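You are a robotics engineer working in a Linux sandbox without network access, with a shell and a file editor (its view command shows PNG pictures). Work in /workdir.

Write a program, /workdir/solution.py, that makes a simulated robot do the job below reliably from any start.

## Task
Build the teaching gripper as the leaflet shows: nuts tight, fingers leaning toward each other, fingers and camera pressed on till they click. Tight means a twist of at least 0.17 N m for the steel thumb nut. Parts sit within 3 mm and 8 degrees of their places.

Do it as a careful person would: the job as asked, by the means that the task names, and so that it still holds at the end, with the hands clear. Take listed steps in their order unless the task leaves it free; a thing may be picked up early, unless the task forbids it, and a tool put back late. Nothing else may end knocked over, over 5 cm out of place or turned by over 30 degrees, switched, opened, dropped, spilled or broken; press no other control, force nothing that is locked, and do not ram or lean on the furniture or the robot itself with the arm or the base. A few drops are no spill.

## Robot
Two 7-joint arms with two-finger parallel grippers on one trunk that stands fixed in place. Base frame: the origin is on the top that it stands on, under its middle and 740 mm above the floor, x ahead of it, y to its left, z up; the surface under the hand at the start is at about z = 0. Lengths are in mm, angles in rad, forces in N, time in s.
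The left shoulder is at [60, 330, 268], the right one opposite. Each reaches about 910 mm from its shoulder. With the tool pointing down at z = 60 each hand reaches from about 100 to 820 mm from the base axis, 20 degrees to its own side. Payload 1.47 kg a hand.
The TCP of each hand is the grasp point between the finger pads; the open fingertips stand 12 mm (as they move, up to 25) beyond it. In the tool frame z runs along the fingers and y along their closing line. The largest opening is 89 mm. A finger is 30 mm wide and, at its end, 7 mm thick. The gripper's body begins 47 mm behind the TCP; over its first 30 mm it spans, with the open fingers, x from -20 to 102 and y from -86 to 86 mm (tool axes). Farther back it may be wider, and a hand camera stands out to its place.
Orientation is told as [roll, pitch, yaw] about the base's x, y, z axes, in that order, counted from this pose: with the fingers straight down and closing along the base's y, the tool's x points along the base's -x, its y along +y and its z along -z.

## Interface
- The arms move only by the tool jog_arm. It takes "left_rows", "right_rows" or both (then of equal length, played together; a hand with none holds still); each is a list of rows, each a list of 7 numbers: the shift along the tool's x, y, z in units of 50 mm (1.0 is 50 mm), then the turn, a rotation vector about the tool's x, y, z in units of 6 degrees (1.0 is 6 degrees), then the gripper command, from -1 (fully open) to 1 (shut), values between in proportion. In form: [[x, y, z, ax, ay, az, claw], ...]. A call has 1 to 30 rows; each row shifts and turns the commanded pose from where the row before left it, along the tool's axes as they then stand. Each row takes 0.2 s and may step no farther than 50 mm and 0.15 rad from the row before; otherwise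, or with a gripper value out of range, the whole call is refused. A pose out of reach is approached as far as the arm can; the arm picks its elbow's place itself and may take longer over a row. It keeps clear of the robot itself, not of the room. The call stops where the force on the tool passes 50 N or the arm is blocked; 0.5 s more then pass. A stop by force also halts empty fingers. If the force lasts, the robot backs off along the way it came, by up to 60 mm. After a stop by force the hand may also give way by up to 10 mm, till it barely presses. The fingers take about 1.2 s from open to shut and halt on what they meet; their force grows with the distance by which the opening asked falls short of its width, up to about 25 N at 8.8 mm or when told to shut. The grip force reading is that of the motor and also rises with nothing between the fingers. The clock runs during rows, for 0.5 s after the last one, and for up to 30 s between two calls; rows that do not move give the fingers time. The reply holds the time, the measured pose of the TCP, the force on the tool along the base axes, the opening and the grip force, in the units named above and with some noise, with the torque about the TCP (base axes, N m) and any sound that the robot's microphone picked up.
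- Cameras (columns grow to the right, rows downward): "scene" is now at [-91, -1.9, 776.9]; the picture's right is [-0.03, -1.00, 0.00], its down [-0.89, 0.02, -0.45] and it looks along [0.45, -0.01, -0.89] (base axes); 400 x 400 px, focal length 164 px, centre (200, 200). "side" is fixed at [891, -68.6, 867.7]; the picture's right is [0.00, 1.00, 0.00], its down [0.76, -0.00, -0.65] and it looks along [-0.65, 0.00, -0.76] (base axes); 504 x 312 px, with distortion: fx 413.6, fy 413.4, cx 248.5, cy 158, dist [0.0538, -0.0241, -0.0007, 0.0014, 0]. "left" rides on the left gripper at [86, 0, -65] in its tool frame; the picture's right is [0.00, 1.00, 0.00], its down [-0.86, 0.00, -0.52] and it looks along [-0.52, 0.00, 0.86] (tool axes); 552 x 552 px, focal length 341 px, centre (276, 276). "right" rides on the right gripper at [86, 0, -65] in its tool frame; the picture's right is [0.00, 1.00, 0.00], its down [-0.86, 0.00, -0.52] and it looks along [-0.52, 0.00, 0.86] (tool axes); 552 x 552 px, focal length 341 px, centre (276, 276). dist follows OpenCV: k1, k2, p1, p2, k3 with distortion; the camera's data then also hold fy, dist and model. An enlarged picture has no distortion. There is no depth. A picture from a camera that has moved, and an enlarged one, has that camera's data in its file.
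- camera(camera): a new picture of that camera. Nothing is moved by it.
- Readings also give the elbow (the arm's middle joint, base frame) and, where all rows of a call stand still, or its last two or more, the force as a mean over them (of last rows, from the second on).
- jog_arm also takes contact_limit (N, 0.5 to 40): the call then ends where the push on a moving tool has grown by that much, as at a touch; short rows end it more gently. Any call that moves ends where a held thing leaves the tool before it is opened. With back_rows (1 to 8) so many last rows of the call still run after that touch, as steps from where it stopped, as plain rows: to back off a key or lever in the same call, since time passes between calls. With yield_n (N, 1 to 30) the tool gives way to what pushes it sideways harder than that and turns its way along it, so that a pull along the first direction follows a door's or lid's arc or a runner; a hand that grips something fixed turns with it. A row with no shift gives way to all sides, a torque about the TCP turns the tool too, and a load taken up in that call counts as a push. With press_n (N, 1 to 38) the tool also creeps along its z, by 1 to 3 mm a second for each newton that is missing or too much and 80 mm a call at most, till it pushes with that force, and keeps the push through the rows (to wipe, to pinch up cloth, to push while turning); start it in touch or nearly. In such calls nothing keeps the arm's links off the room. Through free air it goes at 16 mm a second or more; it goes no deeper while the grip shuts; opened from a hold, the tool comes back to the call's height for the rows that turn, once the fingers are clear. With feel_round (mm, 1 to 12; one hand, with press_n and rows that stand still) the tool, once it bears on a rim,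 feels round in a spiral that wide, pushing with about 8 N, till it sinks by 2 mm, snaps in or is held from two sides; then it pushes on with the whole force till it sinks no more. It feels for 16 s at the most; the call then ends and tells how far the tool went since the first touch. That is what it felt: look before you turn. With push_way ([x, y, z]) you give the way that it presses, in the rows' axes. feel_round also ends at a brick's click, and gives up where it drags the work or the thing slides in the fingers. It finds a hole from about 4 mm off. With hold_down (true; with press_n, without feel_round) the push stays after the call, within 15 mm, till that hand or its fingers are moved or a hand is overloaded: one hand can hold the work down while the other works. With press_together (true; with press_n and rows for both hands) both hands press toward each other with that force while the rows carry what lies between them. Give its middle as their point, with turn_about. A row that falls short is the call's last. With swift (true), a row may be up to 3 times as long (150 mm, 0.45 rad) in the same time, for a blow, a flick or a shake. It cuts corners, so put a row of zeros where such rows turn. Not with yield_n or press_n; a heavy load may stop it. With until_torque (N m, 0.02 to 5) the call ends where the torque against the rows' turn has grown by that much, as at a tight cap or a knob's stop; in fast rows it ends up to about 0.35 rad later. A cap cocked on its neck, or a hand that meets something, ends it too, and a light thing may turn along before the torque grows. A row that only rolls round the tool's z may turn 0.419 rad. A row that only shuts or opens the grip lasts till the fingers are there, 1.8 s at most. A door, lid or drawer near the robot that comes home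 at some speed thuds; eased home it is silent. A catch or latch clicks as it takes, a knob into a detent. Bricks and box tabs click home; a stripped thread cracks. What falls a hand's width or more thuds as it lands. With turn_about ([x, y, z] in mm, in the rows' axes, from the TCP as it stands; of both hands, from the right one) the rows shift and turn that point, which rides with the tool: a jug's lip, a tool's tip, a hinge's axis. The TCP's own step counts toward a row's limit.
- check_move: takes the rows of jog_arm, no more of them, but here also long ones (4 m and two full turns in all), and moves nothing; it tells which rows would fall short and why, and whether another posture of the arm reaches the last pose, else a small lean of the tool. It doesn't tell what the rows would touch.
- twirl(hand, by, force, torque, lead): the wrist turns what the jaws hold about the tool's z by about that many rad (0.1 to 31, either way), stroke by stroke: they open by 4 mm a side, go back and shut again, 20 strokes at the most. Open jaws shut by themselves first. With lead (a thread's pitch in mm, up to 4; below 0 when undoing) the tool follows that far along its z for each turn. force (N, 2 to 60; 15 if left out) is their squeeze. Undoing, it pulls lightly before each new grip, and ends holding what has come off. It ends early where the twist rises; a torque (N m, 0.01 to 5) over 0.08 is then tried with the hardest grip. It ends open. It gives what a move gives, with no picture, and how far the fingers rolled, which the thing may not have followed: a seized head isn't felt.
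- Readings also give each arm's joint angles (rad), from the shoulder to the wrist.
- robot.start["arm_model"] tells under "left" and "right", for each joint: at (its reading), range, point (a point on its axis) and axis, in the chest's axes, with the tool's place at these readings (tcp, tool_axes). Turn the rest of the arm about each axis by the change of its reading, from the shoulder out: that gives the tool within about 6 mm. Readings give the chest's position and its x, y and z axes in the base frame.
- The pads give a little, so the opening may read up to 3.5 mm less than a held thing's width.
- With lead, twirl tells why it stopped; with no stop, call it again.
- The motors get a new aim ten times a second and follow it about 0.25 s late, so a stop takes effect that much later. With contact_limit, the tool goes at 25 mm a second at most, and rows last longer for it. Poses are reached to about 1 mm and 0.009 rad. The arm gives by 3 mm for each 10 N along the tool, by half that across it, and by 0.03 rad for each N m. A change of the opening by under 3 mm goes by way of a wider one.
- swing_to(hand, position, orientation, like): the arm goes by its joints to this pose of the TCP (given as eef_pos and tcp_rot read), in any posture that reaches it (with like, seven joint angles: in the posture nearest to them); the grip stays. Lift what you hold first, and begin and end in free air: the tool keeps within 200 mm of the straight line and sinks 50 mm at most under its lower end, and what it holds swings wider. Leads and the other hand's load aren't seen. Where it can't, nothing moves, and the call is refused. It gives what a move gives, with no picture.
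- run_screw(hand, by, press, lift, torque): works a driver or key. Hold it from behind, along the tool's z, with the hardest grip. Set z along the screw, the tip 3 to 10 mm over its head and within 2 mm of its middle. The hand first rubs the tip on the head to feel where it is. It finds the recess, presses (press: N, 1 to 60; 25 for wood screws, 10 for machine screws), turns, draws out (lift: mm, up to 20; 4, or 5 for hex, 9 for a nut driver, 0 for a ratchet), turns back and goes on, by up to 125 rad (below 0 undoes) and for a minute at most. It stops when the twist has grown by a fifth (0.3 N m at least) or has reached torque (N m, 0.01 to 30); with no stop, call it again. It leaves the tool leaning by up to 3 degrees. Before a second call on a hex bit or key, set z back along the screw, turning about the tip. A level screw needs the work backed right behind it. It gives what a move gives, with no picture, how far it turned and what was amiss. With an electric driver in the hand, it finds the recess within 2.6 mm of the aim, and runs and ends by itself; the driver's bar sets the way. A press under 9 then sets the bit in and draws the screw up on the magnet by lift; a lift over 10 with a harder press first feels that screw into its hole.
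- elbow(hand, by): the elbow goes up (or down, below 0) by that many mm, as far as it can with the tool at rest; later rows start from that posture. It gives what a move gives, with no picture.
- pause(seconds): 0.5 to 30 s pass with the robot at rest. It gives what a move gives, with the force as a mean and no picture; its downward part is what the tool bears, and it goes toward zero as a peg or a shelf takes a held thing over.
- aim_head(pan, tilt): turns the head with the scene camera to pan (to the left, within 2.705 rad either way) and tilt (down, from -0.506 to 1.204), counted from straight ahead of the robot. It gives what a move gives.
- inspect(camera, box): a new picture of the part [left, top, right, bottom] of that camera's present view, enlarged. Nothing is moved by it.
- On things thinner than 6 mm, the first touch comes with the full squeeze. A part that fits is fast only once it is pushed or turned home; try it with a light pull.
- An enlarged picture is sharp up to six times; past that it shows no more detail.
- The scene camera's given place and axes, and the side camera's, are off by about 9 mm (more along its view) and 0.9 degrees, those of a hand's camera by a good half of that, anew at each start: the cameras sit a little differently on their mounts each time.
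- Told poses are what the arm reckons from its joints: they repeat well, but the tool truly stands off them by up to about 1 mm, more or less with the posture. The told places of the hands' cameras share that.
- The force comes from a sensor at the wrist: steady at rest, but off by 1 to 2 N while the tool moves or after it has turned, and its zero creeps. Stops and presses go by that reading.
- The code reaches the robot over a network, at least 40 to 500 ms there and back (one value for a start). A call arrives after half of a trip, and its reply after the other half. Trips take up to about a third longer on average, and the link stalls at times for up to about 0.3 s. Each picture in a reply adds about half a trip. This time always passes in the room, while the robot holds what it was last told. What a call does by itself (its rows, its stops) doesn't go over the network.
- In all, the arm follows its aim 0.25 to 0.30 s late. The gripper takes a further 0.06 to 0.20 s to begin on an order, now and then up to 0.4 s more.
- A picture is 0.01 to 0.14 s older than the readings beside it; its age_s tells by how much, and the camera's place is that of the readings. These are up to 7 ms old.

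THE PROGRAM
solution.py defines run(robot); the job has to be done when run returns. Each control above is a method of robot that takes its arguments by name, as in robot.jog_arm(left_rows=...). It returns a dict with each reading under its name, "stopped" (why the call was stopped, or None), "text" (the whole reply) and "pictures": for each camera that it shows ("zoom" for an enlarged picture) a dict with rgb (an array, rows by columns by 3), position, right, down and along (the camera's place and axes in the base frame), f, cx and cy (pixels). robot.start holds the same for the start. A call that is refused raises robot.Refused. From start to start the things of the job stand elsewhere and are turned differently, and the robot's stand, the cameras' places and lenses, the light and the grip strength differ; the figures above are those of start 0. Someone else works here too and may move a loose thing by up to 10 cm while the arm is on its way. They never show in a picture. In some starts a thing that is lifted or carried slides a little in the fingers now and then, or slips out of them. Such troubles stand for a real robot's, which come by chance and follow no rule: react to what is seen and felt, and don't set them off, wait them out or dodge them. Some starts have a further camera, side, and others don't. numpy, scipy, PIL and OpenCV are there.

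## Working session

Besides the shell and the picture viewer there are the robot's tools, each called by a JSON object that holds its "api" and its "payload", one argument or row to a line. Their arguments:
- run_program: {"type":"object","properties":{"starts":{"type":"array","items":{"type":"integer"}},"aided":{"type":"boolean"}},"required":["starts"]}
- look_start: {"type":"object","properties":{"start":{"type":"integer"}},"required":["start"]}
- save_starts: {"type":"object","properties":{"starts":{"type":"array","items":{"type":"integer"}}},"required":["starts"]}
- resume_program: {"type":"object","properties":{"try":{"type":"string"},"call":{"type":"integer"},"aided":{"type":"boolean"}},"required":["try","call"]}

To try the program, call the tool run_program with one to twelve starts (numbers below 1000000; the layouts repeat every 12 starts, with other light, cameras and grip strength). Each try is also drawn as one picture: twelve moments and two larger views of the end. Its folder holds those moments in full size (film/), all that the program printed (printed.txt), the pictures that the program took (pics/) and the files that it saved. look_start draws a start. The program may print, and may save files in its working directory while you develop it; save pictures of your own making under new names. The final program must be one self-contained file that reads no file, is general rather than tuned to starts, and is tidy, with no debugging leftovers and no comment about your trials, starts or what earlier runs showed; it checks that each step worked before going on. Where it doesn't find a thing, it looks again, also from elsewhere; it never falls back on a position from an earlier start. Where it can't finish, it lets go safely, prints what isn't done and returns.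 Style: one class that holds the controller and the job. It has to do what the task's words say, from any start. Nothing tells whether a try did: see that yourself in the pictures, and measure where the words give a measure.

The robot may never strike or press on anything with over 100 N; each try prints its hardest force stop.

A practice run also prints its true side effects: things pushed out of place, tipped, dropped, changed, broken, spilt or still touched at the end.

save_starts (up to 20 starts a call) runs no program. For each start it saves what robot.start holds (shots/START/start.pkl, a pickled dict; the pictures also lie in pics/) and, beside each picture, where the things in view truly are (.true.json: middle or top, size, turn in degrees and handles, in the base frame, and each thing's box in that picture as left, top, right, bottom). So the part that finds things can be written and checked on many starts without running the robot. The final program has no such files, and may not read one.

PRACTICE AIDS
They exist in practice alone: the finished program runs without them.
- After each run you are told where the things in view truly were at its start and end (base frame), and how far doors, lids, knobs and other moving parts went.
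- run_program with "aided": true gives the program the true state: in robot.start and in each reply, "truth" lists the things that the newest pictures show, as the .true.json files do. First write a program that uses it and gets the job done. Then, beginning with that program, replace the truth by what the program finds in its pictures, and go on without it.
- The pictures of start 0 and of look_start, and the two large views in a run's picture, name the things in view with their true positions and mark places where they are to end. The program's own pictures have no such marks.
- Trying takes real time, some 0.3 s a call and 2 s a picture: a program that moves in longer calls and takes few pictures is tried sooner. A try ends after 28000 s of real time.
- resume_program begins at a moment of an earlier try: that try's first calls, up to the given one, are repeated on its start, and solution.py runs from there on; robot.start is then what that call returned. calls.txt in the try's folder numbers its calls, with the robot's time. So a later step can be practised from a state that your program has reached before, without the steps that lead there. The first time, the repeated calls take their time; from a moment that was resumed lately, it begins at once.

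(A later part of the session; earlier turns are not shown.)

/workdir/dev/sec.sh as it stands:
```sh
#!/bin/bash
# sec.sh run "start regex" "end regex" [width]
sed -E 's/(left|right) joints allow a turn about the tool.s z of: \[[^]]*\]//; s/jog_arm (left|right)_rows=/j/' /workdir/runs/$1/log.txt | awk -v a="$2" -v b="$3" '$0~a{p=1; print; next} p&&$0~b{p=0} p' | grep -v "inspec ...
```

```bash
cd /workdir/dev && ./sec.sh 021_start84 ">do_step.*pinion" ">do_step.*spacer 1" 230 | head -120
```

```text
>do_step pinion
>bring pinion 0
>fetch pinion 0
>plan (pinion, [236.4 117.3 -0.2 -0.0 -0.0 7.2]) pinion {left,right}
<plan (Plan(2.0 left g[-0.0 0.0 -14.4 180.0 0.0 180.0] w39 pick[236.4 117.4 26.1 -0.0 0.0 110.1] place[330.5 -0.3 71.2 -0.0 0.0 154.3]), True) cpu 4
>face (pinion, [236.4 117.3 -0.2 -0.0 -0.0 7.2]) 220.79 [236.4 117.4 26.1 -0.0 0.0 110.1]
#74 j30 t208 [235.9, 118.7, 121.2] [  0.1   0.2 109.5] F[4.6, 2.2, 4.5] M[-0.34, 0.7, -0.01] op 88.9 gf 0.0 
#75 j5 t209 [236.2, 118.6, 114.9] [  0.1   0.2 109.5] F[4.5, 2.2, 4.6] M[-0.34, 0.68, -0.01] op 88.9 gf 0.0 
#76 elbow by=21.145317805114132 t211 [236.4, 118.6, 115.3] [  0.1   0.3 109.5] F[4.3, 2.2, 4.4] M[-0.35, 0.65, -0.02] op 88.9 gf 0.0 
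<face True 
>plan (pinion, [236.9 117.6 -0.1 0.0 0.0 7.5]) pinion (left)
<plan (Plan(2.0 left g[-0.0 0.0 -14.4 180.0 0.0 180.0] w39 pick[236.9 117.6 26.3 0.0 -0.0 110.3] place[330.5 -0.3 71.2 -0.0 0.0 154.3]), True) 
>pick (pinion, [236.9 117.6 -0.1 0.0 0.0 7.5]) Plan(2.0 left g[-0.0 0.0 -14.4 180.0 0.0 180.0] w39 pick[236.9 117.6 26.3 0.0 -0.0 110.3] place[330.5 -0.3 71.2 -0.0 0.0 154.3]) view
#78 j3 t216 [236.4, 118.6, 115.3] [  0.1   0.2 109.5] F[4.58, 2.18, 4.58] M[-0.33, 0.7, -0.02] op 48.6 gf 0.0 
#80 j15 t220 [236.3, 118.1, 80.9] [  0.2   0.2 110.5] F[4.69, 2.1, 4.54] M[-0.33, 0.7, -0.01] op 48.6 gf 0.0 
truth [('pinion', [236.0, 118.0, 6.0], -108.0, 0)]
FIT15 pick pinion Fit([236.6 117.6 -0.2 -0.0 -0.0 7.4] sc 0.82 seen 1.00 n 512) moved [-0.36 -0.03 -0.13] [-0.01 -0.01 -0.12]
FIT16 pick pinion Fit([236.6 117.6 -0.2 -0.0 -0.0 7.4] sc 0.73 seen 1.00 n 1043) moved [-0.33 -0.04 -0.1 ] [-0.01 -0.01 -0.12]
#82 j2 t222 [236.5, 118.0, 66.1] [  0.   -0.3 110. ] F[4.6, 2.0, 4.7] M[-0.32, 0.71, 0.01] op 48.6 gf 0.0 
#83 j9 contact_limit=8 t224 [236.7, 118.1, 26.7] [  0.   -0.3 110. ] F[-0.2, 0.1, 0.2] M[-0.01, -0.04, 0.0] op 48.6 gf 0.0 
#84 j3 t226 [236.8, 118.1, 26.8] [  0.   -0.3 110. ] F[-0.08, -0.02, 0.19] M[0.0, -0.02, 0.0] op 38.8 gf 21.5 
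#85 j15 contact_limit=15 t230 [236.3, 117.5, 87.8] [  0.   -0.3 110. ] F[0.0, -0.1, -0.9] M[0.02, 0.0, 0.0] op 38.8 gf 20.7 
#86 j2 t231 [236.3, 117.4, 88.3] [  0.   -0.3 110. ] F[0.04, -0.02, -0.9] M[0.01, 0.0, -0.01] op 38.8 gf 20.7 
<pick True 
<fetch Plan(2.0 left g[-0.0 0.0 -14.4 180.0 0.0 180.0] w39 pick[236.9 117.6 26.3 0.0 -0.0 110.3] place[330.5 -0.3 71.2 -0.0 0.0 154.3]) cpu 9
>place pinion Plan(2.0 left g[-0.0 0.0 -14.4 180.0 0.0 180.0] w39 pick[236.9 117.6 26.3 0.0 -0.0 110.3] place[330.5 -0.3 71.2 -0.0 0.0 154.3])
#88 j26 t237 [331.0, 0.0, 105.1] [  0.1   0.1 154.4] F[0.8, 0.5, -0.1] M[-0.06, 0.12, 0.0] op 38.8 gf 21.6 
#89 j2 t238 [331.0, 0.0, 105.2] [  0.1   0.1 154.4] F[0.92, 0.41, -0.04] M[-0.06, 0.16, 0.0] op 38.8 gf 21.0 
>measure_seat pinion
truth [('pinion', [331.0, 0.0, 85.0], -64.0, 0)]
FIT17 measure_seat base Fit([330.5 -0.4 44.8 0.0 0.0 0.0] sc 0.83 seen 0.20 n 235) moved [-0.06 -0.06 -0.03] [ 0.01  0.05 -0.02]
<measure_seat [330.5 -0.4 44.8 0.0 0.0 0.0] 
>measure_held
truth [('pinion', [331.0, 0.0, 85.0], -64.0, 0)]
FIT18 held_fit pinion Fit([-0.4 -0.0 -26.7 -0.4 -0.1 -102.8] sc 0.85 seen 0.93 n 422) moved [-0.15 -0.01  0.39] [-0.01  0.29  0.02]
>settle [330.3 -0.3 87.0 0.0 -0.3 154.3]
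#93 j5 contact_limit=10 t240 [329.6, 0.6, 87.7] [ -0.4  -0.2 154.4] F[0.2, -0.1, -0.9] M[0.01, 0.02, 0.0] op 38.8 gf 21.5 
#94 j5 t242 [330.2, 0.1, 87.7] [ -0.4  -0.2 154.4] F[0.1, -0.1, -0.8] M[0.02, 0.01, 0.0] op 38.8 gf 21.0 
>insert pinion [330.3 -0.3 71.5 0.0 -0.3 154.3]
#95 j12 contact_limit=5 t245 [330.3, -0.1, 71.5] [ -0.3  -0.2 154.4] F[0.1, 0.0, 0.4] M[-0.03, 0.01, 0.01] op 38.8 gf 21.4   STOP:row 11 : touch
<insert True 
>release pinion [330.3 -0.3 71.5 0.0 -0.3 154.3]
>let_go
#96 j3 t246 [330.3, -0.1, 71.5] [ -0.3  -0.2 153.9] F[-0.09, 0.1, 0.14] M[-0.02, -0.02, 0.0] op 47.1 gf 0.2 
#97 j6 t248 [330.7, 0.0, 146.6] [ -0.3  -0.2 153.9] F[0.0, 0.1, -0.2] M[-0.03, 0.01, 0.0] op 47.1 gf 0.1 
>confirm pinion 0.00
truth [('pinion', [330.0, 0.0, 51.0], -64.0, 0)]
FIT19 sight pinion Fit([330.9 -0.1 44.8 -0.0 0.0 -0.1] sc 0.80 seen 0.94 n 479) moved [ 0.41  0.22 -0.05] [-0.01  0.04 -0.1 ]
<confirm True 
<place True 
<bring True cpu 10
<do_step True cpu 10
>do_step rack 1
>bring rack 1 0
>fetch rack 1 0
>plan (rack, [254.5 239.8 0.1 0.1 0.0 -11.0]) rack 1 {left,right}
<plan (Plan(2.9 left g[5.5 -0.0 37.7 0.0 -15.0 180.0] w16 pick[259.9 238.7 37.8 -0.1 -15.0 169.0] place[336.1 -50.3 82.5 0.0 -15.0 -180.0]), True) 
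>face (rack, [254.5 239.8 0.1 0.1 0.0 -11.0]) 252.34 [259.9 238.7 37.8 -0.1 -15.0 169.0]
#100 j22 t256 [275.6, 268.5, 189.2] [ -0.1  -8.1 169. ] F[-0.06, -0.1, -0.47] M[0.02, 0.0, 0.0] op 47.1 gf 0.0 
<face True 
>plan (rack, [256.0 238.2 0.1 0.0 0.0 -11.2]) rack 1 (left)
<plan (Plan(2.9 left g[5.5 -0.0 37.7 0.0 -15.0 180.0] w16 pick[261.4 237.1 37.8 -0.0 -15.0 168.8] place[336.1 -50.3 82.5 0.0 -15.0 -180.0]), True) 
>pick (rack, [256.0 238.2 0.1 0.0 0.0 -11.2]) Plan(2.9 left g[5.5 -0.0 37.7 0.0 -15.0 180.0] w16 pick[261.4 237.1 37.8 -0.0 -15.0 168.8] place[336.1 -50.3 82.5 0.0 -15.0 -180.0]) view
#102 j3 t260 [275.6, 269.8, 189.0] [ -0.1  -8.1 169. ] F[-0.03, -0.18, -0.44] M[0.03, -0.01, -0.01] op 26.2 gf 0.1 
#104 j16 t264 [275.1, 233.7, 91.8] [  0.2 -15.  168.7] F[-0.2, -0.36, -0.92] M[0.05, 0.01, -0.01] op 26.2 gf 0.0 
truth []
FIT20 pick rack Fit([256.4 238.0 0.5 0.1 0.1 -11.3] sc 0.75 seen 1.00 n 651) moved [ 0.38 -0.17  0.36] [ 0.07  0.03 -0.07]
FIT21 pick rack Fit([256.1 238.1 0.3 0.1 0.1 -11.4] sc 0.68 seen 1.00 n 1333) moved [ 0.14 -0.1   0.21] [ 0.07  0.02 -0.15]
#106 j2 t265 [270.9, 235.0, 75.7] [  0.2 -15.  168.7] F[-0.4, -0.4, -0.8] M[0.06, -0.02, -0.02] op 26.2 gf 0.1 
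#107 j9 contact_limit=8 t268 [260.4, 236.8, 37.2] [  0.2 -15.  168.7] F[0.0, 0.0, 0.0] M[-0.01, -0.02, -0.01] op 26.2 gf 0.0 
#108 j3 t269 [260.4, 236.7, 37.2] [ -0.3 -15.1 168.8] F[-0.03, 0.01, 0.02] M[0.01, -0.03, 0.0] op 16.0 gf 22.4 
#109 j15 contact_limit=15 t273 [275.9, 234.1, 97.5] [ -0.3 -15.1 168.8] F[0.0, -0.2, -0.5] M[0.02, 0.0, -0.02] op 16.0 gf 21.9 
#110 j2 t274 [275.8, 234.1, 97.4] [ -0.3 -15.1 168.8] F[0.06, -0.13, -0.48] M[0.01, 0.01, 0.0] op 16.0 gf 21.4 
<pick True 
<fetch Plan(2.9 left g[5.5 -0.0 37.7 0.0 -15.0 180.0] w16 pick[261.4 237.1 37.8 -0.0 -15.0 168.8] place[336.1 -50.3 82.5 0.0 -15.0 -180.0]) cpu 4
>place rack 1 Plan(2.9 left g[5.5 -0.0 37.7 0.0 -15.0 180.0] w16 pick[261.4 237.1 37.8 -0.0 -15.0 168.8] place[336.1 -50.3 82.5 0.0 -15.0 -180.0])
#112 j21 t279 [336.0, -50.3, 129.1] [  0.5 -15.  179.7] F[0.02, 0.04, -0.45] M[0.0, -0.03, 0.01] op 16.0 gf 21.9 
#113 j2 t280 [336.0, -50.3, 129.2] [  0.5 -15.  179.7] F[-0.05, 0.16, -0.43] M[-0.04, -0.03, 0.01] op 16.0 gf 21.7 
>measure_seat rack 1
truth [('rack', [318.0, -14.0, 111.0], -90.0, 1)]
FIT22 sight pinion Fit([330.5 -0.1 44.8 0.0 0.0 -0.1] sc 0.76 seen 0.93 n 440) moved [ 0.    0.2  -0.01] [ 0.03  0.03 -0.14]
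FIT23 measure_seat base Fit([330.2 -0.1 44.8 0.0 0.0 0.0] sc 0.78 seen 0.51 n 617) moved [-0.28  0.22 -0.02] [ 0.05  0.03 -0.02]
<measure_seat [330.2 -50.1 44.8 0.0 0.0 0.0] 
>measure_held
truth [('rack', [318.0, -14.0, 111.0], -90.0, 1)]
FIT24 held_fit rack Fit([4.6 0.0 -37.0 -0.2 0.1 179.8] sc 0.81 seen 0.78 n 506) moved [-0.08  0.02 -0.11] [ 0.2  -0.1  -0.16]
>settle [334.8 -50.2 96.8 -0.3 -14.9 -179.8]
#117 j8 contact_limit=10 t284 [334.5, -50.7, 97.3] [  -0.5  -14.9 -179.6] F[-0.1, 0.0, -0.1] M[0.0, -0.02, 0.0] op 16.0 gf 21.5 
#118 j5 t285 [334.6, -49.8, 97.2] [  -0.5  -14.9 -179.6] F[0.1, -0.2, -0.3] M[0.02, 0.01, -0.01] op 16.0 gf 21.7 
>insert rack 1 [334.8 -50.2 81.8 -0.3 -14.9 -179.8]
#119 j21 contact_limit=3 t289 [334.6, -49.8, 88.9] [  -0.5  -14.9 -179.7] F[0.6, -0.1, -0.6] M[-0.03, -0.01, -0.05] op 16.0 gf 22.2   STOP:row 12 : touch
#120 j30 press_n=3 push_way=[0.26, 0.01, 0.97] t295 [334.5, -50.2, 82.2] [  -0.3  -15.1 -179.6] F[0.3, 0.2, 4.6] M[-0.03, 0.08, -0.05] op 16.0 gf 21.5 
>measure_held
truth [('rack', [316.0, -14.0, 65.0], -90.0, 0)]
FIT25 held_fit rack Fit([4.6 -0.0 -36.9 -0.1 0.4 179.5] sc 0.55 seen 0.78 n 501) moved [-0.07 -0.05  0.13] [-0.14 -0.18 -0.37]
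<insert True 
>release rack 1 [334.8 -50.2 81.8 -0.3 -14.9 -179.8]
>let_go
#122 j3 t299 [334.5, -50.3, 82.3] [  -0.4  -14.9 -179.5] F[0.1, 0.17, 0.23] M[-0.04, -0.01, 0.02] op 23.9 gf 0.0 
#123 j7 t301 [354.4, -50.1, 153.2] [  -0.4  -14.9 -179.5] F[-0.3, 0.1, -0.2] M[0.0, -0.02, 0.0] op 23.9 gf 0.1 
>confirm rack 1 0.00
truth []
FIT26 sight rack Fit([330.7 -49.9 45.3 0.1 0.0 0.0] sc 0.79 seen 0.75 n 466) moved [0.2  0.48 0.42] [ 0.09  0.04 -0.01]
<confirm True 
<place True cpu 4
<bring True cpu 8
<do_step True cpu 8
>do_step rack 2
>bring rack 2 0
>fetch rack 2 0
>plan (rack, [360.3 252.3 0.1 0.1 0.0 15.3]) rack 2 {left,right}
<plan (Plan(2.3 left g[-4.0 0.0 35.4 0.0 0.0 0.0] w16 pick[356.5 251.2 35.5 0.1 0.0 15.3] place[334.5 49.2 80.2 0.0 0.0 -180.0]), True) 
>face (rack, [360.3 252.3 0.1 0.1 0.0 15.3]) 252.34 [356.5 251.2 35.5 0.1 0.0 15.3]
#126 j30 t311 [344.0, 292.8, 191.6] [ 0.1  5.2 45.3] F[-3.18, -0.65, -2.14] M[0.15, -0.45, 0.02] op 23.9 gf 0.0 
#127 j5 t312 [344.1, 292.7, 191.6] [ 0.1  5.2 44.8] F[-3.15, -0.84, -2.23] M[0.13, -0.47, 0.02] op 23.9 gf 0.1 
<face True 
>plan (rack, [360.1 251.9 0.1 0.0 0.0 15.3]) rack 2 (left)
<plan (Plan(2.3 left g[-4.0 0.0 35.4 0.0 0.0 0.0] w16 pick[356.2 250.8 35.5 0.0 0.0 15.3] place[334.5 49.2 80.2 0.0 0.0 -180.0]), True) 
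>pick (rack, [360.1 251.9 0.1 0.0 0.0 15.3]) Plan(2.3 left g[-4.0 0.0 35.4 0.0 0.0 0.0] w16 pick[356.2 250.8 35.5 0.0 0.0 15.3] place[334.5 49.2 80.2 0.0 0.0 -180.0]) view
#129 j3 t317 [344.1, 292.7, 191.5] [ 0.2  5.2 44.8] F[-3.18, -0.86, -2.29] M[0.12, -0.48, 0.02] op 26.2 gf 0.0 
```

```bash
cd /workdir/dev && ./sec.sh 021_start84 ">place rack 2" ">do_step.*spacer 1" 200; grep -n "FIT.* sight" ../runs/021_start84/log.txt | sed 's/  */ /g' | cut -c1-170 | tail -22; ls ../runs/021_start84 | head -20 | tr '\n' ' '
```

```text
>place rack 2 Plan(2.3 left g[-4.0 0.0 35.4 0.0 0.0 0.0] w16 pick[356.2 250.8 35.5 0.0 0.0 15.3] place[334.5 49.2 80.2 0.0 0.0 -180.0])
#139 j30 t339 [333.7, 49.0, 126.3] [  0.3   0.  180. ] F[4.64, 1.93, 4.16] M[-0.31, 0.7, -0.02] op 16.0 gf 21.5 
#140 j5 t341 [333.8, 49.0, 126.3] [  0.3   0.  180. ] F[4.68, 2.0, 4.14] M[-0.31, 0.72, -0.01] op 16.0 gf 22.2 
#141 j2 t342 [333.8, 49.0, 126.3] [  0.3   0.  180. ] F[4.65, 1.99, 4.14] M[-0.32, 0.72, -0.01] op 16.0 gf 21.9 
>measure_seat rack 2
truth [('rack', [342.0, 13.0, 109.0], 90.0, 0)]
FIT29 sight rack Fit([330.1 -42.5 45.1 -0.0 0.0 0.3] sc 0.91 seen 0.16 n 105) moved [-0.48  7.81  0.25] [-0.01  0.02  0.23]
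FIT30 measure_seat base Fit([330.4 -0.3 44.8 -0.1 0.0 0.1] sc 0.76 seen 0.40 n 503) moved [-0.11  0.02 -0.03] [-0.05  0.02  0.02]
<measure_seat [330.4 41.9 44.8 0.1 -0.0 -179.9] 
>measure_held
truth [('rack', [342.0, 13.0, 109.0], 90.0, 0)]
FIT31 held_fit rack Fit([3.9 -0.0 -36.6 0.0 -0.4 -0.2] sc 0.76 seen 0.88 n 485) moved [ 0.45 -0.04  0.28] [ 0.01 -0.4  -0.23]
>settle [334.1 41.9 96.4 0.0 0.4 -179.7]
#145 j8 contact_limit=10 t346 [334.0, 41.6, 96.4] [  -0.3    0.5 -179.6] F[0.2, 0.1, -0.1] M[0.0, 0.03, 0.0] op 16.0 gf 22.0 
#146 j5 t347 [334.1, 42.5, 96.2] [  -0.3    0.4 -179.6] F[0.2, 0.0, -0.1] M[0.01, 0.02, 0.0] op 16.0 gf 21.9 
#147 j5 t349 [334.0, 42.6, 96.3] [ -0.3   0.4 180. ] F[0.1, 0.1, -0.3] M[0.01, 0.0, 0.0] op 16.0 gf 21.6 
#148 j5 t351 [333.6, 41.3, 96.3] [ -0.3   0.4 179.9] F[0.0, 0.1, -0.2] M[0.01, 0.0, 0.0] op 16.0 gf 22.1 
>insert rack 2 [334.1 41.9 81.4 0.0 0.4 -179.7]
#149 j20 contact_limit=3 t355 [333.8, 41.1, 82.4] [ -0.2   0.5 180. ] F[0.2, -0.2, 0.4] M[-0.03, -0.01, 0.01] op 16.0 gf 21.8   STOP:row 17 : touch
>measure_held
truth [('pinion', [330.0, 0.0, 51.0], -65.0, 0), ('rack', [343.0, 5.0, 65.0], 90.0, 1)]
FIT32 held_fit rack Fit([3.6 -0.0 -36.3 0.1 -0.5 -0.3] sc 0.68 seen 0.88 n 485) moved [ 0.03 -0.01  0.27] [ 0.07 -0.59 -0.07]
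<insert True 
>release rack 2 [334.1 41.9 81.4 0.0 0.4 -179.7]
#151 j6 contact_limit=12 t358 [333.7, 51.3, 82.6] [ -0.3   0.5 180. ] F[0.4, -0.2, -0.3] M[0.0, 0.02, 0.02] op 16.0 gf 21.7 
>let_go
#152 j3 t360 [333.7, 50.8, 82.5] [  -0.3    0.5 -179.8] F[-0.07, -0.04, -0.09] M[0.01, -0.01, 0.01] op 23.9 gf 0.0 
#153 j6 t362 [332.8, 50.4, 158.0] [  -0.3    0.5 -179.8] F[-0.1, 0.1, 0.0] M[-0.03, -0.03, 0.01] op 23.9 gf 0.1 
>confirm rack 2 0.00
truth [('rack', [343.0, 15.0, 65.0], 90.0, 0)]
FIT33 sight rack Fit([330.3 50.5 45.6 0.0 0.0 -179.6] sc 0.80 seen 0.83 n 490) moved [-0.18  0.81  0.73] [-0.04 -0.02  0.33]
<confirm True 
<place True cpu 4
<bring True cpu 8
<do_step True cpu 8
776: FIT65 sight nut Fit([356.8 -92.1 63.3 0.0 0.0 -0.5] sc 0.71 seen 1.00 n 148) moved [0.1 0.29 0.52] [ 0.01 0.01 -0.58]
838: FIT70 sight nut Fit([303.0 -92.4 69.2 0.0 -0.0 0.5] sc 0.76 seen 1.00 n 170) moved [0.34 0.04 0.09] [ 0.02 -0. 0.42]
861: FIT71 sight nut Fit([302.8 -92.6 63.2 0.0 -0.0 1.1] sc 0.68 seen 1.00 n 148) moved [ 0.15 -0.15 0.38] [-0.01 0.01 1.02]
920: FIT76 sight nut Fit([356.7 93.6 69.4 0.0 0.0 -0.7] sc 0.69 seen 1.00 n 148) moved [ 0.2 -0.04 0.3 ] [ 0.02 0.01 -0.72]
943: FIT77 sight nut Fit([356.6 93.6 62.5 -0.0 -0.1 -0.3] sc 0.64 seen 1.00 n 148) moved [ 0.14 0.02 -0.27] [-0.05 -0.06 -0.33]
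1005: FIT82 sight nut Fit([302.6 93.6 69.2 -0.0 0.0 0.1] sc 0.74 seen 1.00 n 161) moved [ 0.16 -0.01 0.08] [-0.01 0.02 0.03]
1042: FIT83 sight nut Fit([302.3 93.7 62.3 0.0 -0.1 0.0] sc 0.62 seen 1.00 n 148) moved [-0.14 0.14 -0.49] [ 0.01 -0.07 -0.05]
1089: FIT86 sight rack Fit([329.8 -57.9 45.9 -0.0 0.0 0.1] sc 0.90 seen 0.19 n 137) moved [-0.7 -7.6 1.08] [-0.01 0.04 0.05]
1109: FIT89 sight finger Fit([330.3 -50.3 71.5 0.0 -0.0 0.1] sc 0.84 seen 0.96 n 288) moved [-0.19 0.03 0.6 ] [0.04 0. 0.09]
1152: FIT92 sight rack Fit([330.8 44.5 45.9 0.1 0.0 -179.8] sc 0.83 seen 0.16 n 109) moved [ 0.32 -5.12 1.09] [-0.06 -0.01 0.16]
1172: FIT95 sight finger Fit([331.2 48.9 71.5 0.0 0.0 -179.9] sc 0.84 seen 1.00 n 301) moved [ 0.67 -0.73 0.7 ] [-0.01 -0.03 0.07]
1217: FIT98 sight finger Fit([330.4 -54.9 71.3 0.0 0.0 0.2] sc 0.80 seen 0.95 n 285) moved [-0.11 -4.54 0.44] [0.03 0.06 0.15]
1240: FIT101 sight tip Fit([330.4 -37.8 120.8 0.0 0.0 0.0] sc 0.98 seen 1.00 n 122) moved [-0.1 -0.49 -0.08] [ 0.05 0.05 -0.02]
1283: FIT104 sight finger Fit([330.5 45.3 71.8 0.0 0.1 -179.7] sc 0.89 seen 1.00 n 302) moved [ 0. -4.34 0.93] [-0.01 -0.04 0.27]
1303: FIT107 sight tip Fit([330.1 34.6 121.1 -0.0 0.1 -179.6] sc 0.92 seen 1.00 n 122) moved [-0.33 -2.04 0.21] [ 0.01 -0.07 0.34]
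1365: FIT112 sight camera Fit([402.5 -0.1 44.9 -0.2 -0.0 -0.5] sc 0.79 seen 1.00 n 224) moved [-0.1 0.2 0.07] [-0.15 -0.01 -0.55]
1376: FIT113 sight tip Fit([330.3 -40.1 120.9 -0.0 0.0 0.1] sc 0.98 seen 1.00 n 122) moved [-0.19 -2.78 0.01] [-0.01 0.04 0.07]
1395: FIT114 sight tip Fit([330.1 33.2 120.8 0.0 -0.0 -179.8] sc 0.98 seen 1.00 n 122) moved [-0.34 -3.42 -0.09] [-0. 0.02 0.21]
1412: FIT115 sight tip Fit([330.2 -40.6 120.8 0.0 0.0 0.2] sc 0.98 seen 1.00 n 122) moved [-0.29 -3.24 -0.06] [0.02 0.03 0.18]
1429: FIT116 sight tip Fit([330.3 33.1 120.6 -0.1 -0.1 -179.6] sc 0.98 seen 1.00 n 122) moved [-0.19 -3.52 -0.26] [0.06 0.07 0.34]
1446: FIT117 sight tip Fit([330.2 -40.6 120.8 0.1 0.0 -0.0] sc 0.98 seen 1.00 n 122) moved [-0.35 -3.29 -0.09] [ 0.06 0.06 -0.05]
1451: FIT118 sight tip Fit([330.3 35.3 120.7 -0.0 -0.0 179.8] sc 0.98 seen 1.00 n 122) moved [-0.2 -1.32 -0.12] [ 0.01 0.04 -0.24]
calls.txt film film.png fit_001_calibrate_other.pkl fit_002_calibrate_other.pkl fit_003_calibrate_other.pkl fit_004_calibrate_other.pkl fit_005_calibrate_other.pkl fit_006_calibrate_other.pkl fit_007_calibrate_other.pkl fit_008_calibrate_other.pkl fit_009_calibrate_other.pkl fit_010_calibrate_other.pkl fit_011_calibrate_other.pkl fit_012_calibrate_other.pkl fit_013_calibrate_other.pkl fit_014_calibrate_other.pkl fit_015_pick_pinion.pkl fit_016_pick_pinion.pkl fit_017_measure_seat_base.pkl 
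```

```bash
cd /workdir/dev && ./sec.sh 021_start76 ">do_step nut 2" ">do_step nut 4" 210 | grep -v "^#.* j[0-9]* t\|^<face\|^>face\|^>plan\|^>fetch\|^<fetch\|^>measure\|^>let_go\|^>settle\|twirl\|^>pick" | cut -c1-190 | head -120
```

```text
>do_step nut 2
>bring nut 2 0
<plan (Plan(9.0 right g[-13.8 0.0 -11.8 180.0 -60.0 180.0] w24 pick[328.4 -184.1 27.7 -0.0 59.9 -15.1] place[295.9 -174.5 35.1 4.3 -29.9 -20.9]), False) cpu 27
>examine (nut, [315.7 -180.4 16.0 -180.0 -0.0 -116.2])
FIT72 any_way_up nut Fit([315.2 -180.4 15.8 -179.2 0.4 -117.5] sc 0.61 seen 1.00 n 537) moved [-0.51 -0.05 -0.25] [ 0.02 -0.85 -1.26]
<examine (nut, [315.2 -180.4 15.8 -179.2 0.4 -117.5]) cpu 6
<plan (Plan(9.0 right g[-13.8 0.0 -11.8 180.0 -60.0 180.0] w24 pick[328.5 -183.4 27.8 0.4 59.2 -12.1] place[295.9 -174.5 35.1 4.3 -29.9 -20.9]), False) cpu 11
FIT73 pick nut Fit([315.6 -180.4 15.8 -179.2 0.4 -123.1] sc 0.62 seen 1.00 n 192) moved [0.4  0.07 0.08] [-0.01 -0.03 -5.67]
FIT74 pick nut Fit([315.6 -180.4 15.9 -179.2 0.4 -115.3] sc 0.69 seen 1.00 n 384) moved [0.42 0.04 0.12] [-0.02 -0.01  2.17]
#407 j9 contact_limit=8 t1238 [329.0, -184.2, 28.9] [  0.3  59.2 -12.4] F[0.1, 0.2, 0.2] M[-0.03, -0.02, 0.02] op 34.3 gf 0.1 
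#409 j16 contact_limit=15 t1244 [329.4, -184.3, 91.2] [  0.3  59.1 -12.4] F[-0.2, 0.0, -0.7] M[0.0, 0.02, -0.01] op 23.7 gf 28.2 
<pick True 
>set_down [307.4 -177.4 21.3 -90.0 18.8 -108.8]
truth [('nut', [314.0, -180.0, 61.0], 70.0, 91)]
FIT75 held_fit nut Fit([12.9 0.2 -14.6 -90.3 15.0 -89.7] sc 0.66 seen 0.92 n 172) moved [ 0.19  0.23 -0.41] [ 0.   -0.01  0.35]
#417 j12 contact_limit=3 t1260 [295.1, -173.7, 30.4] [  4.5 -30.1 -21.7] F[0.1, 0.1, 0.3] M[0.0, 0.03, 0.0] op 23.7 gf 27.8   STOP:row 12 : touch
<bring False cpu 48
>bring nut 2 0
<plan (Plan(6.2 right g[-11.7 0.0 28.3 0.0 -22.0 0.0] w24 pick[334.0 -186.4 27.6 10.0 67.5 -9.7] place[299.8 -104.1 90.9 -0.0 -22.0 75.0]), True) cpu 33
>examine (nut, [305.2 -179.8 12.2 90.0 71.2 70.7])
truth [('nut', [313.0, -182.0, 12.0], 70.0, 90)]
truth [('nut', [313.0, -182.0, 12.0], 70.0, 90)]
truth [('nut', [313.0, -182.0, 12.0], 70.0, 90)]
FIT76 any_way_up nut Fit([305.3 -179.7 12.2 -90.9 -75.6 -109.1] sc 0.63 seen 1.00 n 507) moved [0.14 0.14 0.02] [165.39 -59.01  -0.36]
<examine (nut, [305.3 -179.7 12.2 -90.9 -75.6 -109.1]) cpu 5
<plan (Plan(6.0 right g[-15.4 0.0 26.8 0.0 -22.0 0.0] w24 pick[330.6 -188.7 27.5 -1.7 68.2 -21.6] place[298.8 -107.7 89.4 -0.0 -22.0 75.0]), True) cpu 15
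truth []
FIT77 pick nut Fit([305.4 -179.4 12.1 -91.1 -75.6 -108.6] sc 0.67 seen 1.00 n 169) moved [ 0.06  0.24 -0.08] [0.01 0.04 0.35]
FIT78 pick nut Fit([305.3 -179.6 12.1 -90.9 -75.6 -108.4] sc 0.66 seen 1.00 n 336) moved [-0.05  0.06 -0.13] [0.   0.01 0.66]
#439 j9 contact_limit=8 t1356 [347.1, -194.4, 35.3] [ -1.2  67.1 -20.8] F[0.1, -0.2, 1.1] M[-0.04, -0.09, 0.0] op 34.8 gf 0.0   STOP:row 7 : touch
<pick False 
<bring False cpu 56
>bring nut 2 0
<plan (Plan(9.9 right g[-15.4 0.0 26.8 0.0 -22.0 0.0] w24 pick[330.6 -188.7 27.5 -1.7 68.2 -21.6] place[298.8 -107.7 89.4 -0.0 -22.0 75.0]), True) cpu 57
>examine (nut, [305.0 -179.5 12.2 90.0 71.2 70.5])
truth [('nut', [313.0, -182.0, 12.0], 70.0, 90)]
truth [('nut', [313.0, -182.0, 12.0], 70.0, 90)]
truth [('nut', [313.0, -182.0, 12.0], 70.0, 90)]
FIT79 any_way_up nut Fit([305.0 -179.5 11.8 90.5 69.7 70.4] sc 0.63 seen 1.00 n 505) moved [ 0.01 -0.05 -0.37] [ 1.55 -0.38 -0.56]
<examine (nut, [305.0 -179.5 11.8 90.5 69.7 70.4]) cpu 5
<plan (Plan(10.8 right g[-19.1 0.0 25.3 0.0 -22.0 0.0] w24 pick[329.9 -185.2 30.6 -24.6 66.2 -42.7] place[297.9 -111.3 87.9 -0.0 -22.0 75.0]), True) cpu 43
#458 elbow by=27.1987066925509 t1457 [379.1, -199.7, 51.0] [-24.   66.1 -42.2] F[0.0, 0.1, -0.3] M[0.0, 0.03, 0.02] op 34.8 gf 0.1 
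truth []
FIT80 pick nut Fit([305.0 -179.5 11.8 90.5 69.7 71.1] sc 0.63 seen 1.00 n 170) moved [ 0.    0.02 -0.05] [0.01 0.02 0.62]
FIT81 pick nut Fit([305.0 -179.5 11.8 90.5 69.7 71.1] sc 0.62 seen 1.00 n 336) moved [ 0.01 -0.01 -0.03] [0.   0.01 0.66]
#461 j10 contact_limit=8 t1461 [340.2, -187.7, 36.0] [-23.5  65.3 -41.1] F[-0.4, 0.7, 1.2] M[-0.04, -0.09, 0.06] op 34.8 gf 0.1   STOP:row 9 : touch
<pick False 
<bring False cpu 107
>bring nut 2 0
<plan (Plan(1.4 right g[0.0 0.0 28.3 0.0 0.0 0.0] w24 pick[348.9 -255.8 28.3 0.1 -0.0 -160.5] place[302.8 -92.9 91.0 0.0 0.0 -150.0]), True) cpu 4
<plan (Plan(1.4 right g[0.0 0.0 28.3 0.0 0.0 0.0] w24 pick[349.1 -256.0 28.3 0.0 0.0 -169.2] place[302.8 -92.9 91.0 0.0 0.0 -150.0]), True) 
truth [('nut', [349.0, -256.0, 8.0], -76.0, 0)]
FIT82 pick nut Fit([349.2 -255.9 0.2 -0.0 0.0 -4.7] sc 0.62 seen 1.00 n 148) moved [0.05 0.14 0.24] [-0.    0.02 -0.51]
FIT83 pick nut Fit([349.2 -255.9 0.1 -0.0 -0.0 -4.2] sc 0.68 seen 1.00 n 296) moved [0.04 0.06 0.14] [ 0.   -0.    0.02]
#471 j9 contact_limit=8 t1488 [349.3, -256.5, 28.6] [  -0.4   -0.1 -169.1] F[0.1, -0.1, -0.1] M[0.02, 0.01, -0.01] op 34.8 gf 0.1 
#473 j15 contact_limit=15 t1494 [349.7, -256.6, 90.3] [  -0.4   -0.1 -169.1] F[-0.1, 0.2, -0.4] M[-0.03, -0.01, -0.01] op 23.9 gf 27.7 
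<pick True 
>place nut 2 Plan(1.4 right g[0.0 0.0 28.3 0.0 0.0 0.0] w24 pick[349.1 -256.0 28.3 0.0 0.0 -169.2] place[302.8 -92.9 91.0 0.0 0.0 -150.0])
truth [('spacer', [303.0, -93.0, 51.0], 112.0, 0), ('nut', [303.0, -93.0, 105.0], -58.0, 1)]
FIT84 measure_seat base Fit([329.6 -0.1 45.0 -0.0 -0.0 -0.0] sc 0.87 seen 0.03 n 36) moved [-0.22 -0.23  0.3 ] [-0.02  0.   -0.01]
<measure_seat [302.6 -93.1 63.0 -0.0 -0.0 -0.0] 
truth [('spacer', [303.0, -93.0, 51.0], 112.0, 0), ('nut', [303.0, -93.0, 105.0], -58.0, 1)]
FIT85 held_fit nut Fit([-0.2 -0.1 -28.1 -0.1 0.5 165.0] sc 0.70 seen 0.78 n 118) moved [ 0.04 -0.09  0.19] [-0.   -0.53  0.01]
#481 j5 contact_limit=10 t1505 [302.4, -93.1, 106.6] [   0.2    0.4 -150. ] F[0.0, 0.0, 0.0] M[0.01, 0.0, -0.01] op 23.9 gf 27.7 
>insert nut 2 [302.2 -93.4 91.1 0.0 0.5 -150.0]
#484 j8 contact_limit=5 t1510 [302.6, -93.2, 97.7] [   0.2    0.3 -150.4] F[0.1, 0.4, 0.3] M[0.01, 0.02, 0.02] op 23.9 gf 27.9   STOP:row 6 : touch
<insert True 
>release nut 2 [302.2 -93.4 91.1 0.0 0.5 -150.0]
>confirm nut 2 6.30
truth [('spacer', [303.0, -93.0, 51.0], 112.0, 0), ('nut', [303.0, -93.0, 77.0], -57.0, 0)]
FIT86 sight nut Fit([303.1 -92.6 69.5 0.0 -0.0 0.8] sc 0.69 seen 1.00 n 148) moved [0.3  0.21 0.52] [ 0.01 -0.03  0.78]
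<confirm True 
<place True 
<bring True cpu 9
>tighten nut 2
>reach_round [302.8 -92.8 99.3 0.0 0.0 -150.0] 35.40
#491 j6 contact_limit=10 t1524 [302.6, -93.2, 123.4] [  -0.1    0.  -150.4] F[0.3, 0.0, 0.2] M[-0.01, 0.04, 0.0] op 35.9 gf 0.0 
#492 j8 contact_limit=6 t1526 [302.8, -93.5, 98.7] [  -0.1    0.  -150.4] F[-0.1, 0.1, 0.2] M[-0.01, -0.01, 0.0] op 35.9 gf 0.1 
<reach_round True 
>confirm nut 2 0
truth [('spacer', [303.0, -93.0, 51.0], 112.0, 0), ('nut', [303.0, -93.0, 71.0], -81.0, 0)]
FIT87 sight nut Fit([303.2 -92.4 63.2 -0.0 -0.0 0.6] sc 0.70 seen 1.00 n 148) moved [0.33 0.41 0.55] [-0.01  0.01  0.6 ]
<confirm True 
<tighten True 
<do_step True cpu 220
>do_step nut 3
>bring nut 3 0
<plan (Plan(6.2 right g[-19.1 0.0 25.3 0.0 -22.0 0.0] w24 pick[330.0 -185.2 30.6 -24.6 66.2 -42.7] place[373.4 102.7 87.9 0.0 -22.0 -150.0]), True) cpu 24
>examine (nut, [305.1 -179.7 12.2 89.9 71.2 70.9])
truth [('nut', [313.0, -182.0, 12.0], 70.0, 90)]
truth [('nut', [313.0, -182.0, 12.0], 70.0, 90)]
truth [('nut', [313.0, -182.0, 12.0], 70.0, 90)]
FIT88 any_way_up nut Fit([305.4 -179.6 12.3 90.1 -12.8 69.9] sc 0.61 seen 1.00 n 505) moved [0.27 0.17 0.15] [ 79.2  -27.98  -0.9 ]
<examine (nut, [305.4 -179.6 12.3 90.1 -12.8 69.9]) cpu 5
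<plan (Plan(5.3 right g[-15.4 0.0 26.8 0.0 -22.0 0.0] w24 pick[330.8 -188.2 27.6 -6.0 68.0 -25.6] place[370.2 100.8 89.4 0.0 -22.0 -150.0]), True) cpu 14
truth []
FIT89 pick nut Fit([305.5 -179.6 12.5 90.2 -12.7 70.5] sc 0.65 seen 1.00 n 169) moved [0.11 0.02 0.16] [0.01 0.03 0.61]
FIT90 pick nut Fit([305.2 -179.6 12.1 90.1 -12.7 70.8] sc 0.65 seen 1.00 n 336) moved [-0.22 -0.01 -0.2 ] [0.   0.01 0.91]
#518 j10 contact_limit=8 t1776 [346.9, -193.2, 36.1] [ -5.5  67.4 -24.1] F[-1.1, -0.3, 3.3] M[-0.09, -0.32, -0.04] op 34.3 gf 0.0   STOP:row 8 : touch
<pick False 
<bring False cpu 45
>bring nut 3 0
<plan (Plan(9.2 right g[-15.4 0.0 26.8 0.0 -22.0 0.0] w24 pick[330.8 -188.2 27.6 -6.0 68.0 -25.6] place[370.2 100.8 89.4 0.0 -22.0 -150.0]), True) cpu 55
>examine (nut, [305.1 -179.3 12.2 90.0 71.2 70.2])
truth [('nut', [313.0, -182.0, 12.0], 70.0, 90)]
#530 elbow by=23.11736737851436 t1834 [320.2, -197.3, 120.2] [  0.4 -20.1 119.8] F[0.5, -0.3, -0.2] M[0.07, 0.06, 0.02] op 34.3 gf 0.0 
truth [('nut', [313.0, -182.0, 12.0], 70.0, 90)]
truth [('nut', [313.0, -182.0, 12.0], 70.0, 90)]
FIT91 any_way_up nut Fit([305.2 -179.5 12.2 -90.3 21.6 -110.1] sc 0.59 seen 1.00 n 505) moved [ 0.1  -0.18 -0.05] [-81.9   29.84   0.01]
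<examine (nut, [305.2 -179.5 12.2 -90.3 21.6 -110.1]) cpu 5
<plan (Plan(9.8 right g[-19.1 0.0 25.3 0.0 -22.0 0.0] w24 pick[328.3 -190.2 31.0 17.3 67.4 -4.0] place[373.4 102.7 87.9 0.0 -22.0 -150.0]), True) cpu 24
truth []
FIT92 pick nut Fit([305.2 -179.4 11.9 -90.3 21.6 -109.5] sc 0.64 seen 1.00 n 169) moved [-0.01  0.16 -0.23] [0.01 0.02 0.58]
FIT93 pick nut Fit([305.1 -179.4 11.9 -90.3 21.6 -109.5] sc 0.64 seen 1.00 n 336) moved [-0.04  0.14 -0.26] [-0.    0.    0.56]
#540 j10 contact_limit=8 t1880 [334.7, -191.8, 34.4] [17.4 65.9 -3.4] F[0.1, 0.4, 0.5] M[-0.04, -0.05, 0.05] op 34.3 gf 0.1   STOP:row 10 : touch
<pick False 
<bring False cpu 86
>bring nut 3 0
<plan (Plan(3.2 right g[20.6 0.0 15.5 0.0 75.0 0.0] w24 pick[319.0 -187.1 32.5 -6.8 -15.2 161.8] place[311.5 -175.9 42.2 -3.3 18.9 117.3]), False) cpu 96
>examine (nut, [305.2 -179.5 12.2 -90.3 21.6 -110.1])
```

```bash
cd /workdir/dev && ./sec.sh 021_start83 ">place cover" ">do_step nut 1" 190 | grep -v "^<face\|^>face\|^>plan\|^>fetch\|^<fetch\|^>measure\|^>let_go\|^>pick" | head -60
```

```text
>place cover Plan(1.7 right g[-0.0 -0.0 -3.3 180.0 0.0 -90.0] w80 pick[543.6 -246.5 24.1 -0.0 0.0 120.4] place[329.3 0.6 66.1 0.0 -0.0 -89.9])
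#277 j30 t680 [340.4, -6.6, 206.2] [ -0.4   0.4 -95.8] F[0.1, 0.8, -1.5] M[-0.13, -0.01, 0.01] op 79.9 gf 27.5 
#278 j8 t682 [329.7, -1.2, 115.7] [ -0.2   0.1 -89.9] F[0.1, 0.8, -1.4] M[-0.14, -0.01, 0.01] op 79.9 gf 27.3 
#279 j2 t684 [329.8, -1.1, 116.0] [ -0.2   0.1 -89.9] F[0.05, 0.78, -1.34] M[-0.17, -0.04, 0.01] op 79.9 gf 27.3 
truth [('pinion', [330.0, 0.0, 51.0], -167.0, 0), ('rack', [343.0, 14.0, 65.0], 90.0, 0), ('rack', [317.0, -14.0, 65.0], -90.0, 0), ('cover', [330.0, -10.0, 110.0], 90.0, 0)]
FIT56 measure_seat base Fit([329.3 0.6 44.7 -0.0 -0.0 0.1] sc 0.00 seen 0.00 n 0) moved [0. 0. 0.] [0. 0. 0.]
<measure_seat [329.3 0.6 57.7 -0.0 -0.0 0.1] 
truth [('pinion', [330.0, 0.0, 51.0], -167.0, 0), ('rack', [343.0, 14.0, 65.0], 90.0, 0), ('rack', [317.0, -14.0, 65.0], -90.0, 0), ('cover', [330.0, -10.0, 110.0], 90.0, 0)]
FIT57 held_fit cover Fit([-0.6 -0.0 -9.0 -0.0 0.1 -89.8] sc 0.78 seen 0.56 n 266) moved [-0.04 -0.01 -0.  ] [ 0.12 -0.07  0.25]
>settle [329.3 -0.0 96.8 -0.1 0.1 -90.2]
#283 j5 contact_limit=10 t686 [329.9, -1.1, 96.4] [  0.3   0.1 -90.4] F[-0.1, 0.0, -1.1] M[0.0, -0.01, 0.0] op 79.9 gf 27.3 
>insert cover [329.3 -0.0 66.8 -0.1 0.1 -90.2]
#284 j30 contact_limit=3 t690 [330.3, -0.4, 84.3] [  0.3   0.2 -90.4] F[0.0, -0.3, 0.1] M[0.09, 0.05, 0.01] op 79.9 gf 27.2   STOP:row 15 : touch
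#285 j30 press_n=3 push_way=[-0.0, -0.01, 1.0] t697 [329.9, -1.0, 83.9] [  0.    0.4 -90.4] F[-0.3, -0.3, 1.2] M[0.17, -0.05, 0.01] op 79.9 gf 27.3 
#286 j30 press_n=3 push_way=[-0.01, 0.0, 1.0] t704 [329.1, -0.4, 83.5] [  0.    0.3 -90. ] F[-0.1, 0.2, 0.6] M[0.17, 0.02, 0.0] op 79.9 gf 27.3 
#287 j30 press_n=3 push_way=[-0.01, 0.0, 1.0] t710 [328.5, 0.2, 83.5] [  0.    0.3 -90.1] F[-0.3, 0.9, 1.8] M[0.25, 0.0, 0.03] op 79.9 gf 27.1 
#288 j30 press_n=3 push_way=[-0.01, 0.0, 1.0] t717 [327.9, 0.2, 83.4] [  0.    0.5 -90.1] F[-0.5, -1.4, 5.7] M[-0.2, 0.13, 0.11] op 79.5 gf 26.4 
<insert False 
#289 j8 t719 [327.8, -0.1, 113.9] [  0.    0.  -90.2] F[0.1, -0.1, -1.0] M[0.02, 0.01, 0.0] op 79.5 gf 26.3 
#290 j2 t720 [327.8, -0.2, 113.7] [  0.    0.  -90.2] F[0.1, -0.01, -0.87] M[0.0, -0.01, 0.0] op 79.5 gf 26.9 
truth [('pinion', [330.0, 0.0, 51.0], -167.0, 0), ('rack', [343.0, 14.0, 65.0], 90.0, 0), ('rack', [317.0, -14.0, 65.0], -90.0, 0), ('cover', [328.0, -9.0, 108.0], 90.0, 0)]
FIT58 measure_seat base Fit([329.6 0.5 44.9 0.0 -0.0 0.1] sc 0.97 seen 0.02 n 25) moved [ 0.25 -0.12  0.19] [ 0.01 -0.01 -0.01]
<measure_seat [329.6 0.5 57.9 0.0 -0.0 0.1] 
truth [('pinion', [330.0, 0.0, 51.0], -167.0, 0), ('rack', [343.0, 14.0, 65.0], 90.0, 0), ('rack', [317.0, -14.0, 65.0], -90.0, 0), ('cover', [328.0, -9.0, 108.0], 90.0, 0)]
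FIT59 held_fit cover Fit([-0.6 -0.0 -8.3 0.4 0.2 -89.9] sc 0.78 seen 0.55 n 262) moved [-0.05 -0.04  0.74] [ 0.06 -0.3  -0.15]
>settle [329.6 0.6 96.2 -0.2 0.4 -90.0]
#294 j5 contact_limit=10 t724 [330.3, -0.5, 95.0] [  0.    0.  -90.2] F[0.2, 0.1, -1.1] M[-0.01, 0.03, -0.01] op 79.5 gf 27.0 
>insert cover [329.6 -0.2 66.2 -0.2 0.4 -90.0]
#295 j30 contact_limit=3 t727 [330.5, 0.0, 83.1] [  0.    0.4 -90.2] F[-0.1, 0.1, -0.8] M[0.0, -0.02, 0.01] op 79.5 gf 27.3   STOP:row 15 : touch
#296 j30 press_n=3 push_way=[-0.01, 0.0, 1.0] t734 [330.1, -0.4, 82.9] [  0.    0.2 -90.4] F[0.0, 0.7, 0.4] M[0.03, 0.06, 0.01] op 79.5 gf 27.3 
#297 j30 press_n=3 push_way=[-0.0, 0.0, 1.0] t741 [329.6, 0.1, 82.9] [  0.    0.2 -90.3] F[-0.2, 0.3, 1.6] M[0.01, 0.06, -0.01] op 79.5 gf 27.0 
#298 j30 press_n=3 push_way=[-0.0, 0.0, 1.0] t747 [328.7, 0.5, 82.8] [  0.    0.1 -90.1] F[-0.4, 0.1, 0.9] M[0.17, 0.01, 0.04] op 79.5 gf 27.1 
#299 j30 press_n=3 push_way=[-0.0, 0.0, 1.0] t754 [328.2, 0.5, 82.5] [ -0.1   0.  -89.9] F[-0.1, 0.6, 0.6] M[0.12, 0.0, -0.01] op 79.5 gf 26.7 
<insert False 
#300 j8 t756 [328.5, 0.2, 114.4] [ -0.1   0.  -89.9] F[0.0, 0.3, -1.0] M[-0.03, 0.01, 0.0] op 79.5 gf 26.6 
#301 j2 t757 [328.4, 0.2, 114.3] [ -0.1   0.  -89.9] F[-0.04, -0.01, -1.08] M[0.01, 0.04, 0.0] op 79.5 gf 27.1 
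truth [('pinion', [330.0, 0.0, 51.0], -167.0, 0), ('rack', [343.0, 14.0, 65.0], 90.0, 0), ('rack', [316.0, -14.0, 65.0], -90.0, 0), ('cover', [329.0, -9.0, 110.0], 90.0, 0)]
FIT60 measure_seat base Fit([329.3 0.6 44.8 -0.0 -0.0 0.1] sc 0.98 seen 0.02 n 22) moved [ 0.03 -0.03  0.04] [-0. -0. -0.]
<measure_seat [329.3 0.6 57.8 -0.0 -0.0 0.1] 
truth [('pinion', [330.0, 0.0, 51.0], -167.0, 0), ('rack', [343.0, 14.0, 65.0], 90.0, 0), ('rack', [316.0, -14.0, 65.0], -90.0, 0), ('cover', [329.0, -9.0, 110.0], 90.0, 0)]
FIT61 held_fit cover Fit([-0.6 -0.0 -7.5 0.1 0.3 -89.9] sc 0.78 seen 0.55 n 258) moved [0.   0.   0.84] [ 0.08  0.29 -0.04]
>settle [329.4 -0.9 95.2 -0.2 0.1 -90.0]
#305 j6 contact_limit=10 t761 [330.7, -1.8, 94.5] [ -0.1   0.  -90.3] F[0.3, -0.2, -1.1] M[0.03, 0.05, -0.01] op 79.5 gf 27.2 
#306 j5 t762 [330.5, -1.9, 94.7] [ -0.1   0.  -90.3] F[-0.1, 0.1, -0.9] M[-0.01, -0.01, 0.0] op 79.5 gf 27.6 
#307 j5 t764 [329.8, -1.8, 94.3] [ -0.1   0.  -89.8] F[0.2, 0.0, -0.7] M[0.01, 0.03, 0.0] op 79.5 gf 26.5 
>insert cover [329.4 -0.1 65.3 -0.2 0.1 -90.0]
#308 j30 contact_limit=3 t768 [330.2, -1.3, 82.3] [ -0.1   0.2 -89.8] F[-0.5, 0.1, 0.6] M[0.01, -0.06, 0.01] op 79.5 gf 26.7   STOP:row 15 : touch
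#309 j30 press_n=3 push_way=[-0.0, 0.0, 1.0] t774 [328.9, -1.5, 82.3] [ -0.1   0.2 -89.9] F[-0.3, -0.2, -0.3] M[0.07, -0.04, 0.0] op 79.5 gf 27.2 
#310 j30 press_n=3 push_way=[-0.0, 0.0, 1.0] t781 [328.5, -1.5, 82.0] [ -0.1   0.2 -90. ] F[-0.8, 0.3, 1.0] M[0.22, -0.08, 0.04] op 79.5 gf 26.9 
#311 j30 press_n=3 push_way=[-0.0, 0.0, 1.0] t788 [328.1, -0.4, 81.8] [ -0.1   0.2 -89.7] F[0.1, 0.7, 1.4] M[0.2, 0.0, -0.03] op 79.5 gf 26.9 
#312 j30 press_n=3 push_way=[-0.0, 0.0, 1.0] t794 [326.9, -1.1, 81.6] [ -0.1   0.1 -89.6] F[-0.3, -0.1, 0.7] M[0.17, -0.05, -0.01] op 79.5 gf 27.5 
<insert False 
#313 j8 t797 [327.5, -1.2, 114.7] [  0.    0.1 -90. ] F[-0.3, 0.1, -0.8] M[-0.01, -0.05, 0.0] op 79.5 gf 26.9 
#314 j2 t798 [327.4, -1.3, 114.5] [ -0.1   0.1 -90. ] F[-0.18, 0.01, -0.94] M[-0.02, -0.04, -0.01] op 79.5 gf 27.3 
truth [('pinion', [330.0, 0.0, 51.0], -167.0, 0), ('rack', [343.0, 14.0, 65.0], 90.0, 0), ('rack', [317.0, -14.0, 65.0], -90.0, 0), ('cover', [327.0, -10.0, 111.0], 90.0, 0)]
FIT62 measure_seat base Fit([329.4 0.6 44.8 -0.0 -0.0 0.1] sc 0.98 seen 0.01 n 20) moved [0.13 0.   0.09] [-0.   -0.01  0.01]
<measure_seat [329.4 0.6 57.8 -0.0 -0.0 0.1] 
truth [('pinion', [330.0, 0.0, 51.0], -167.0, 0), ('rack', [343.0, 14.0, 65.0], 90.0, 0), ('rack', [317.0, -14.0, 65.0], -90.0, 0), ('cover', [327.0, -10.0, 111.0], 90.0, 0)]
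FIT63 held_fit cover Fit([-0.7 -0.1 -6.5 0.1 0.3 -90.0] sc 0.80 seen 0.51 n 245) moved [-0.   -0.    0.97] [ 0.02 -0.09 -0.01]
>settle [329.5 -0.1 94.3 -0.3 0.2 -89.9]
```

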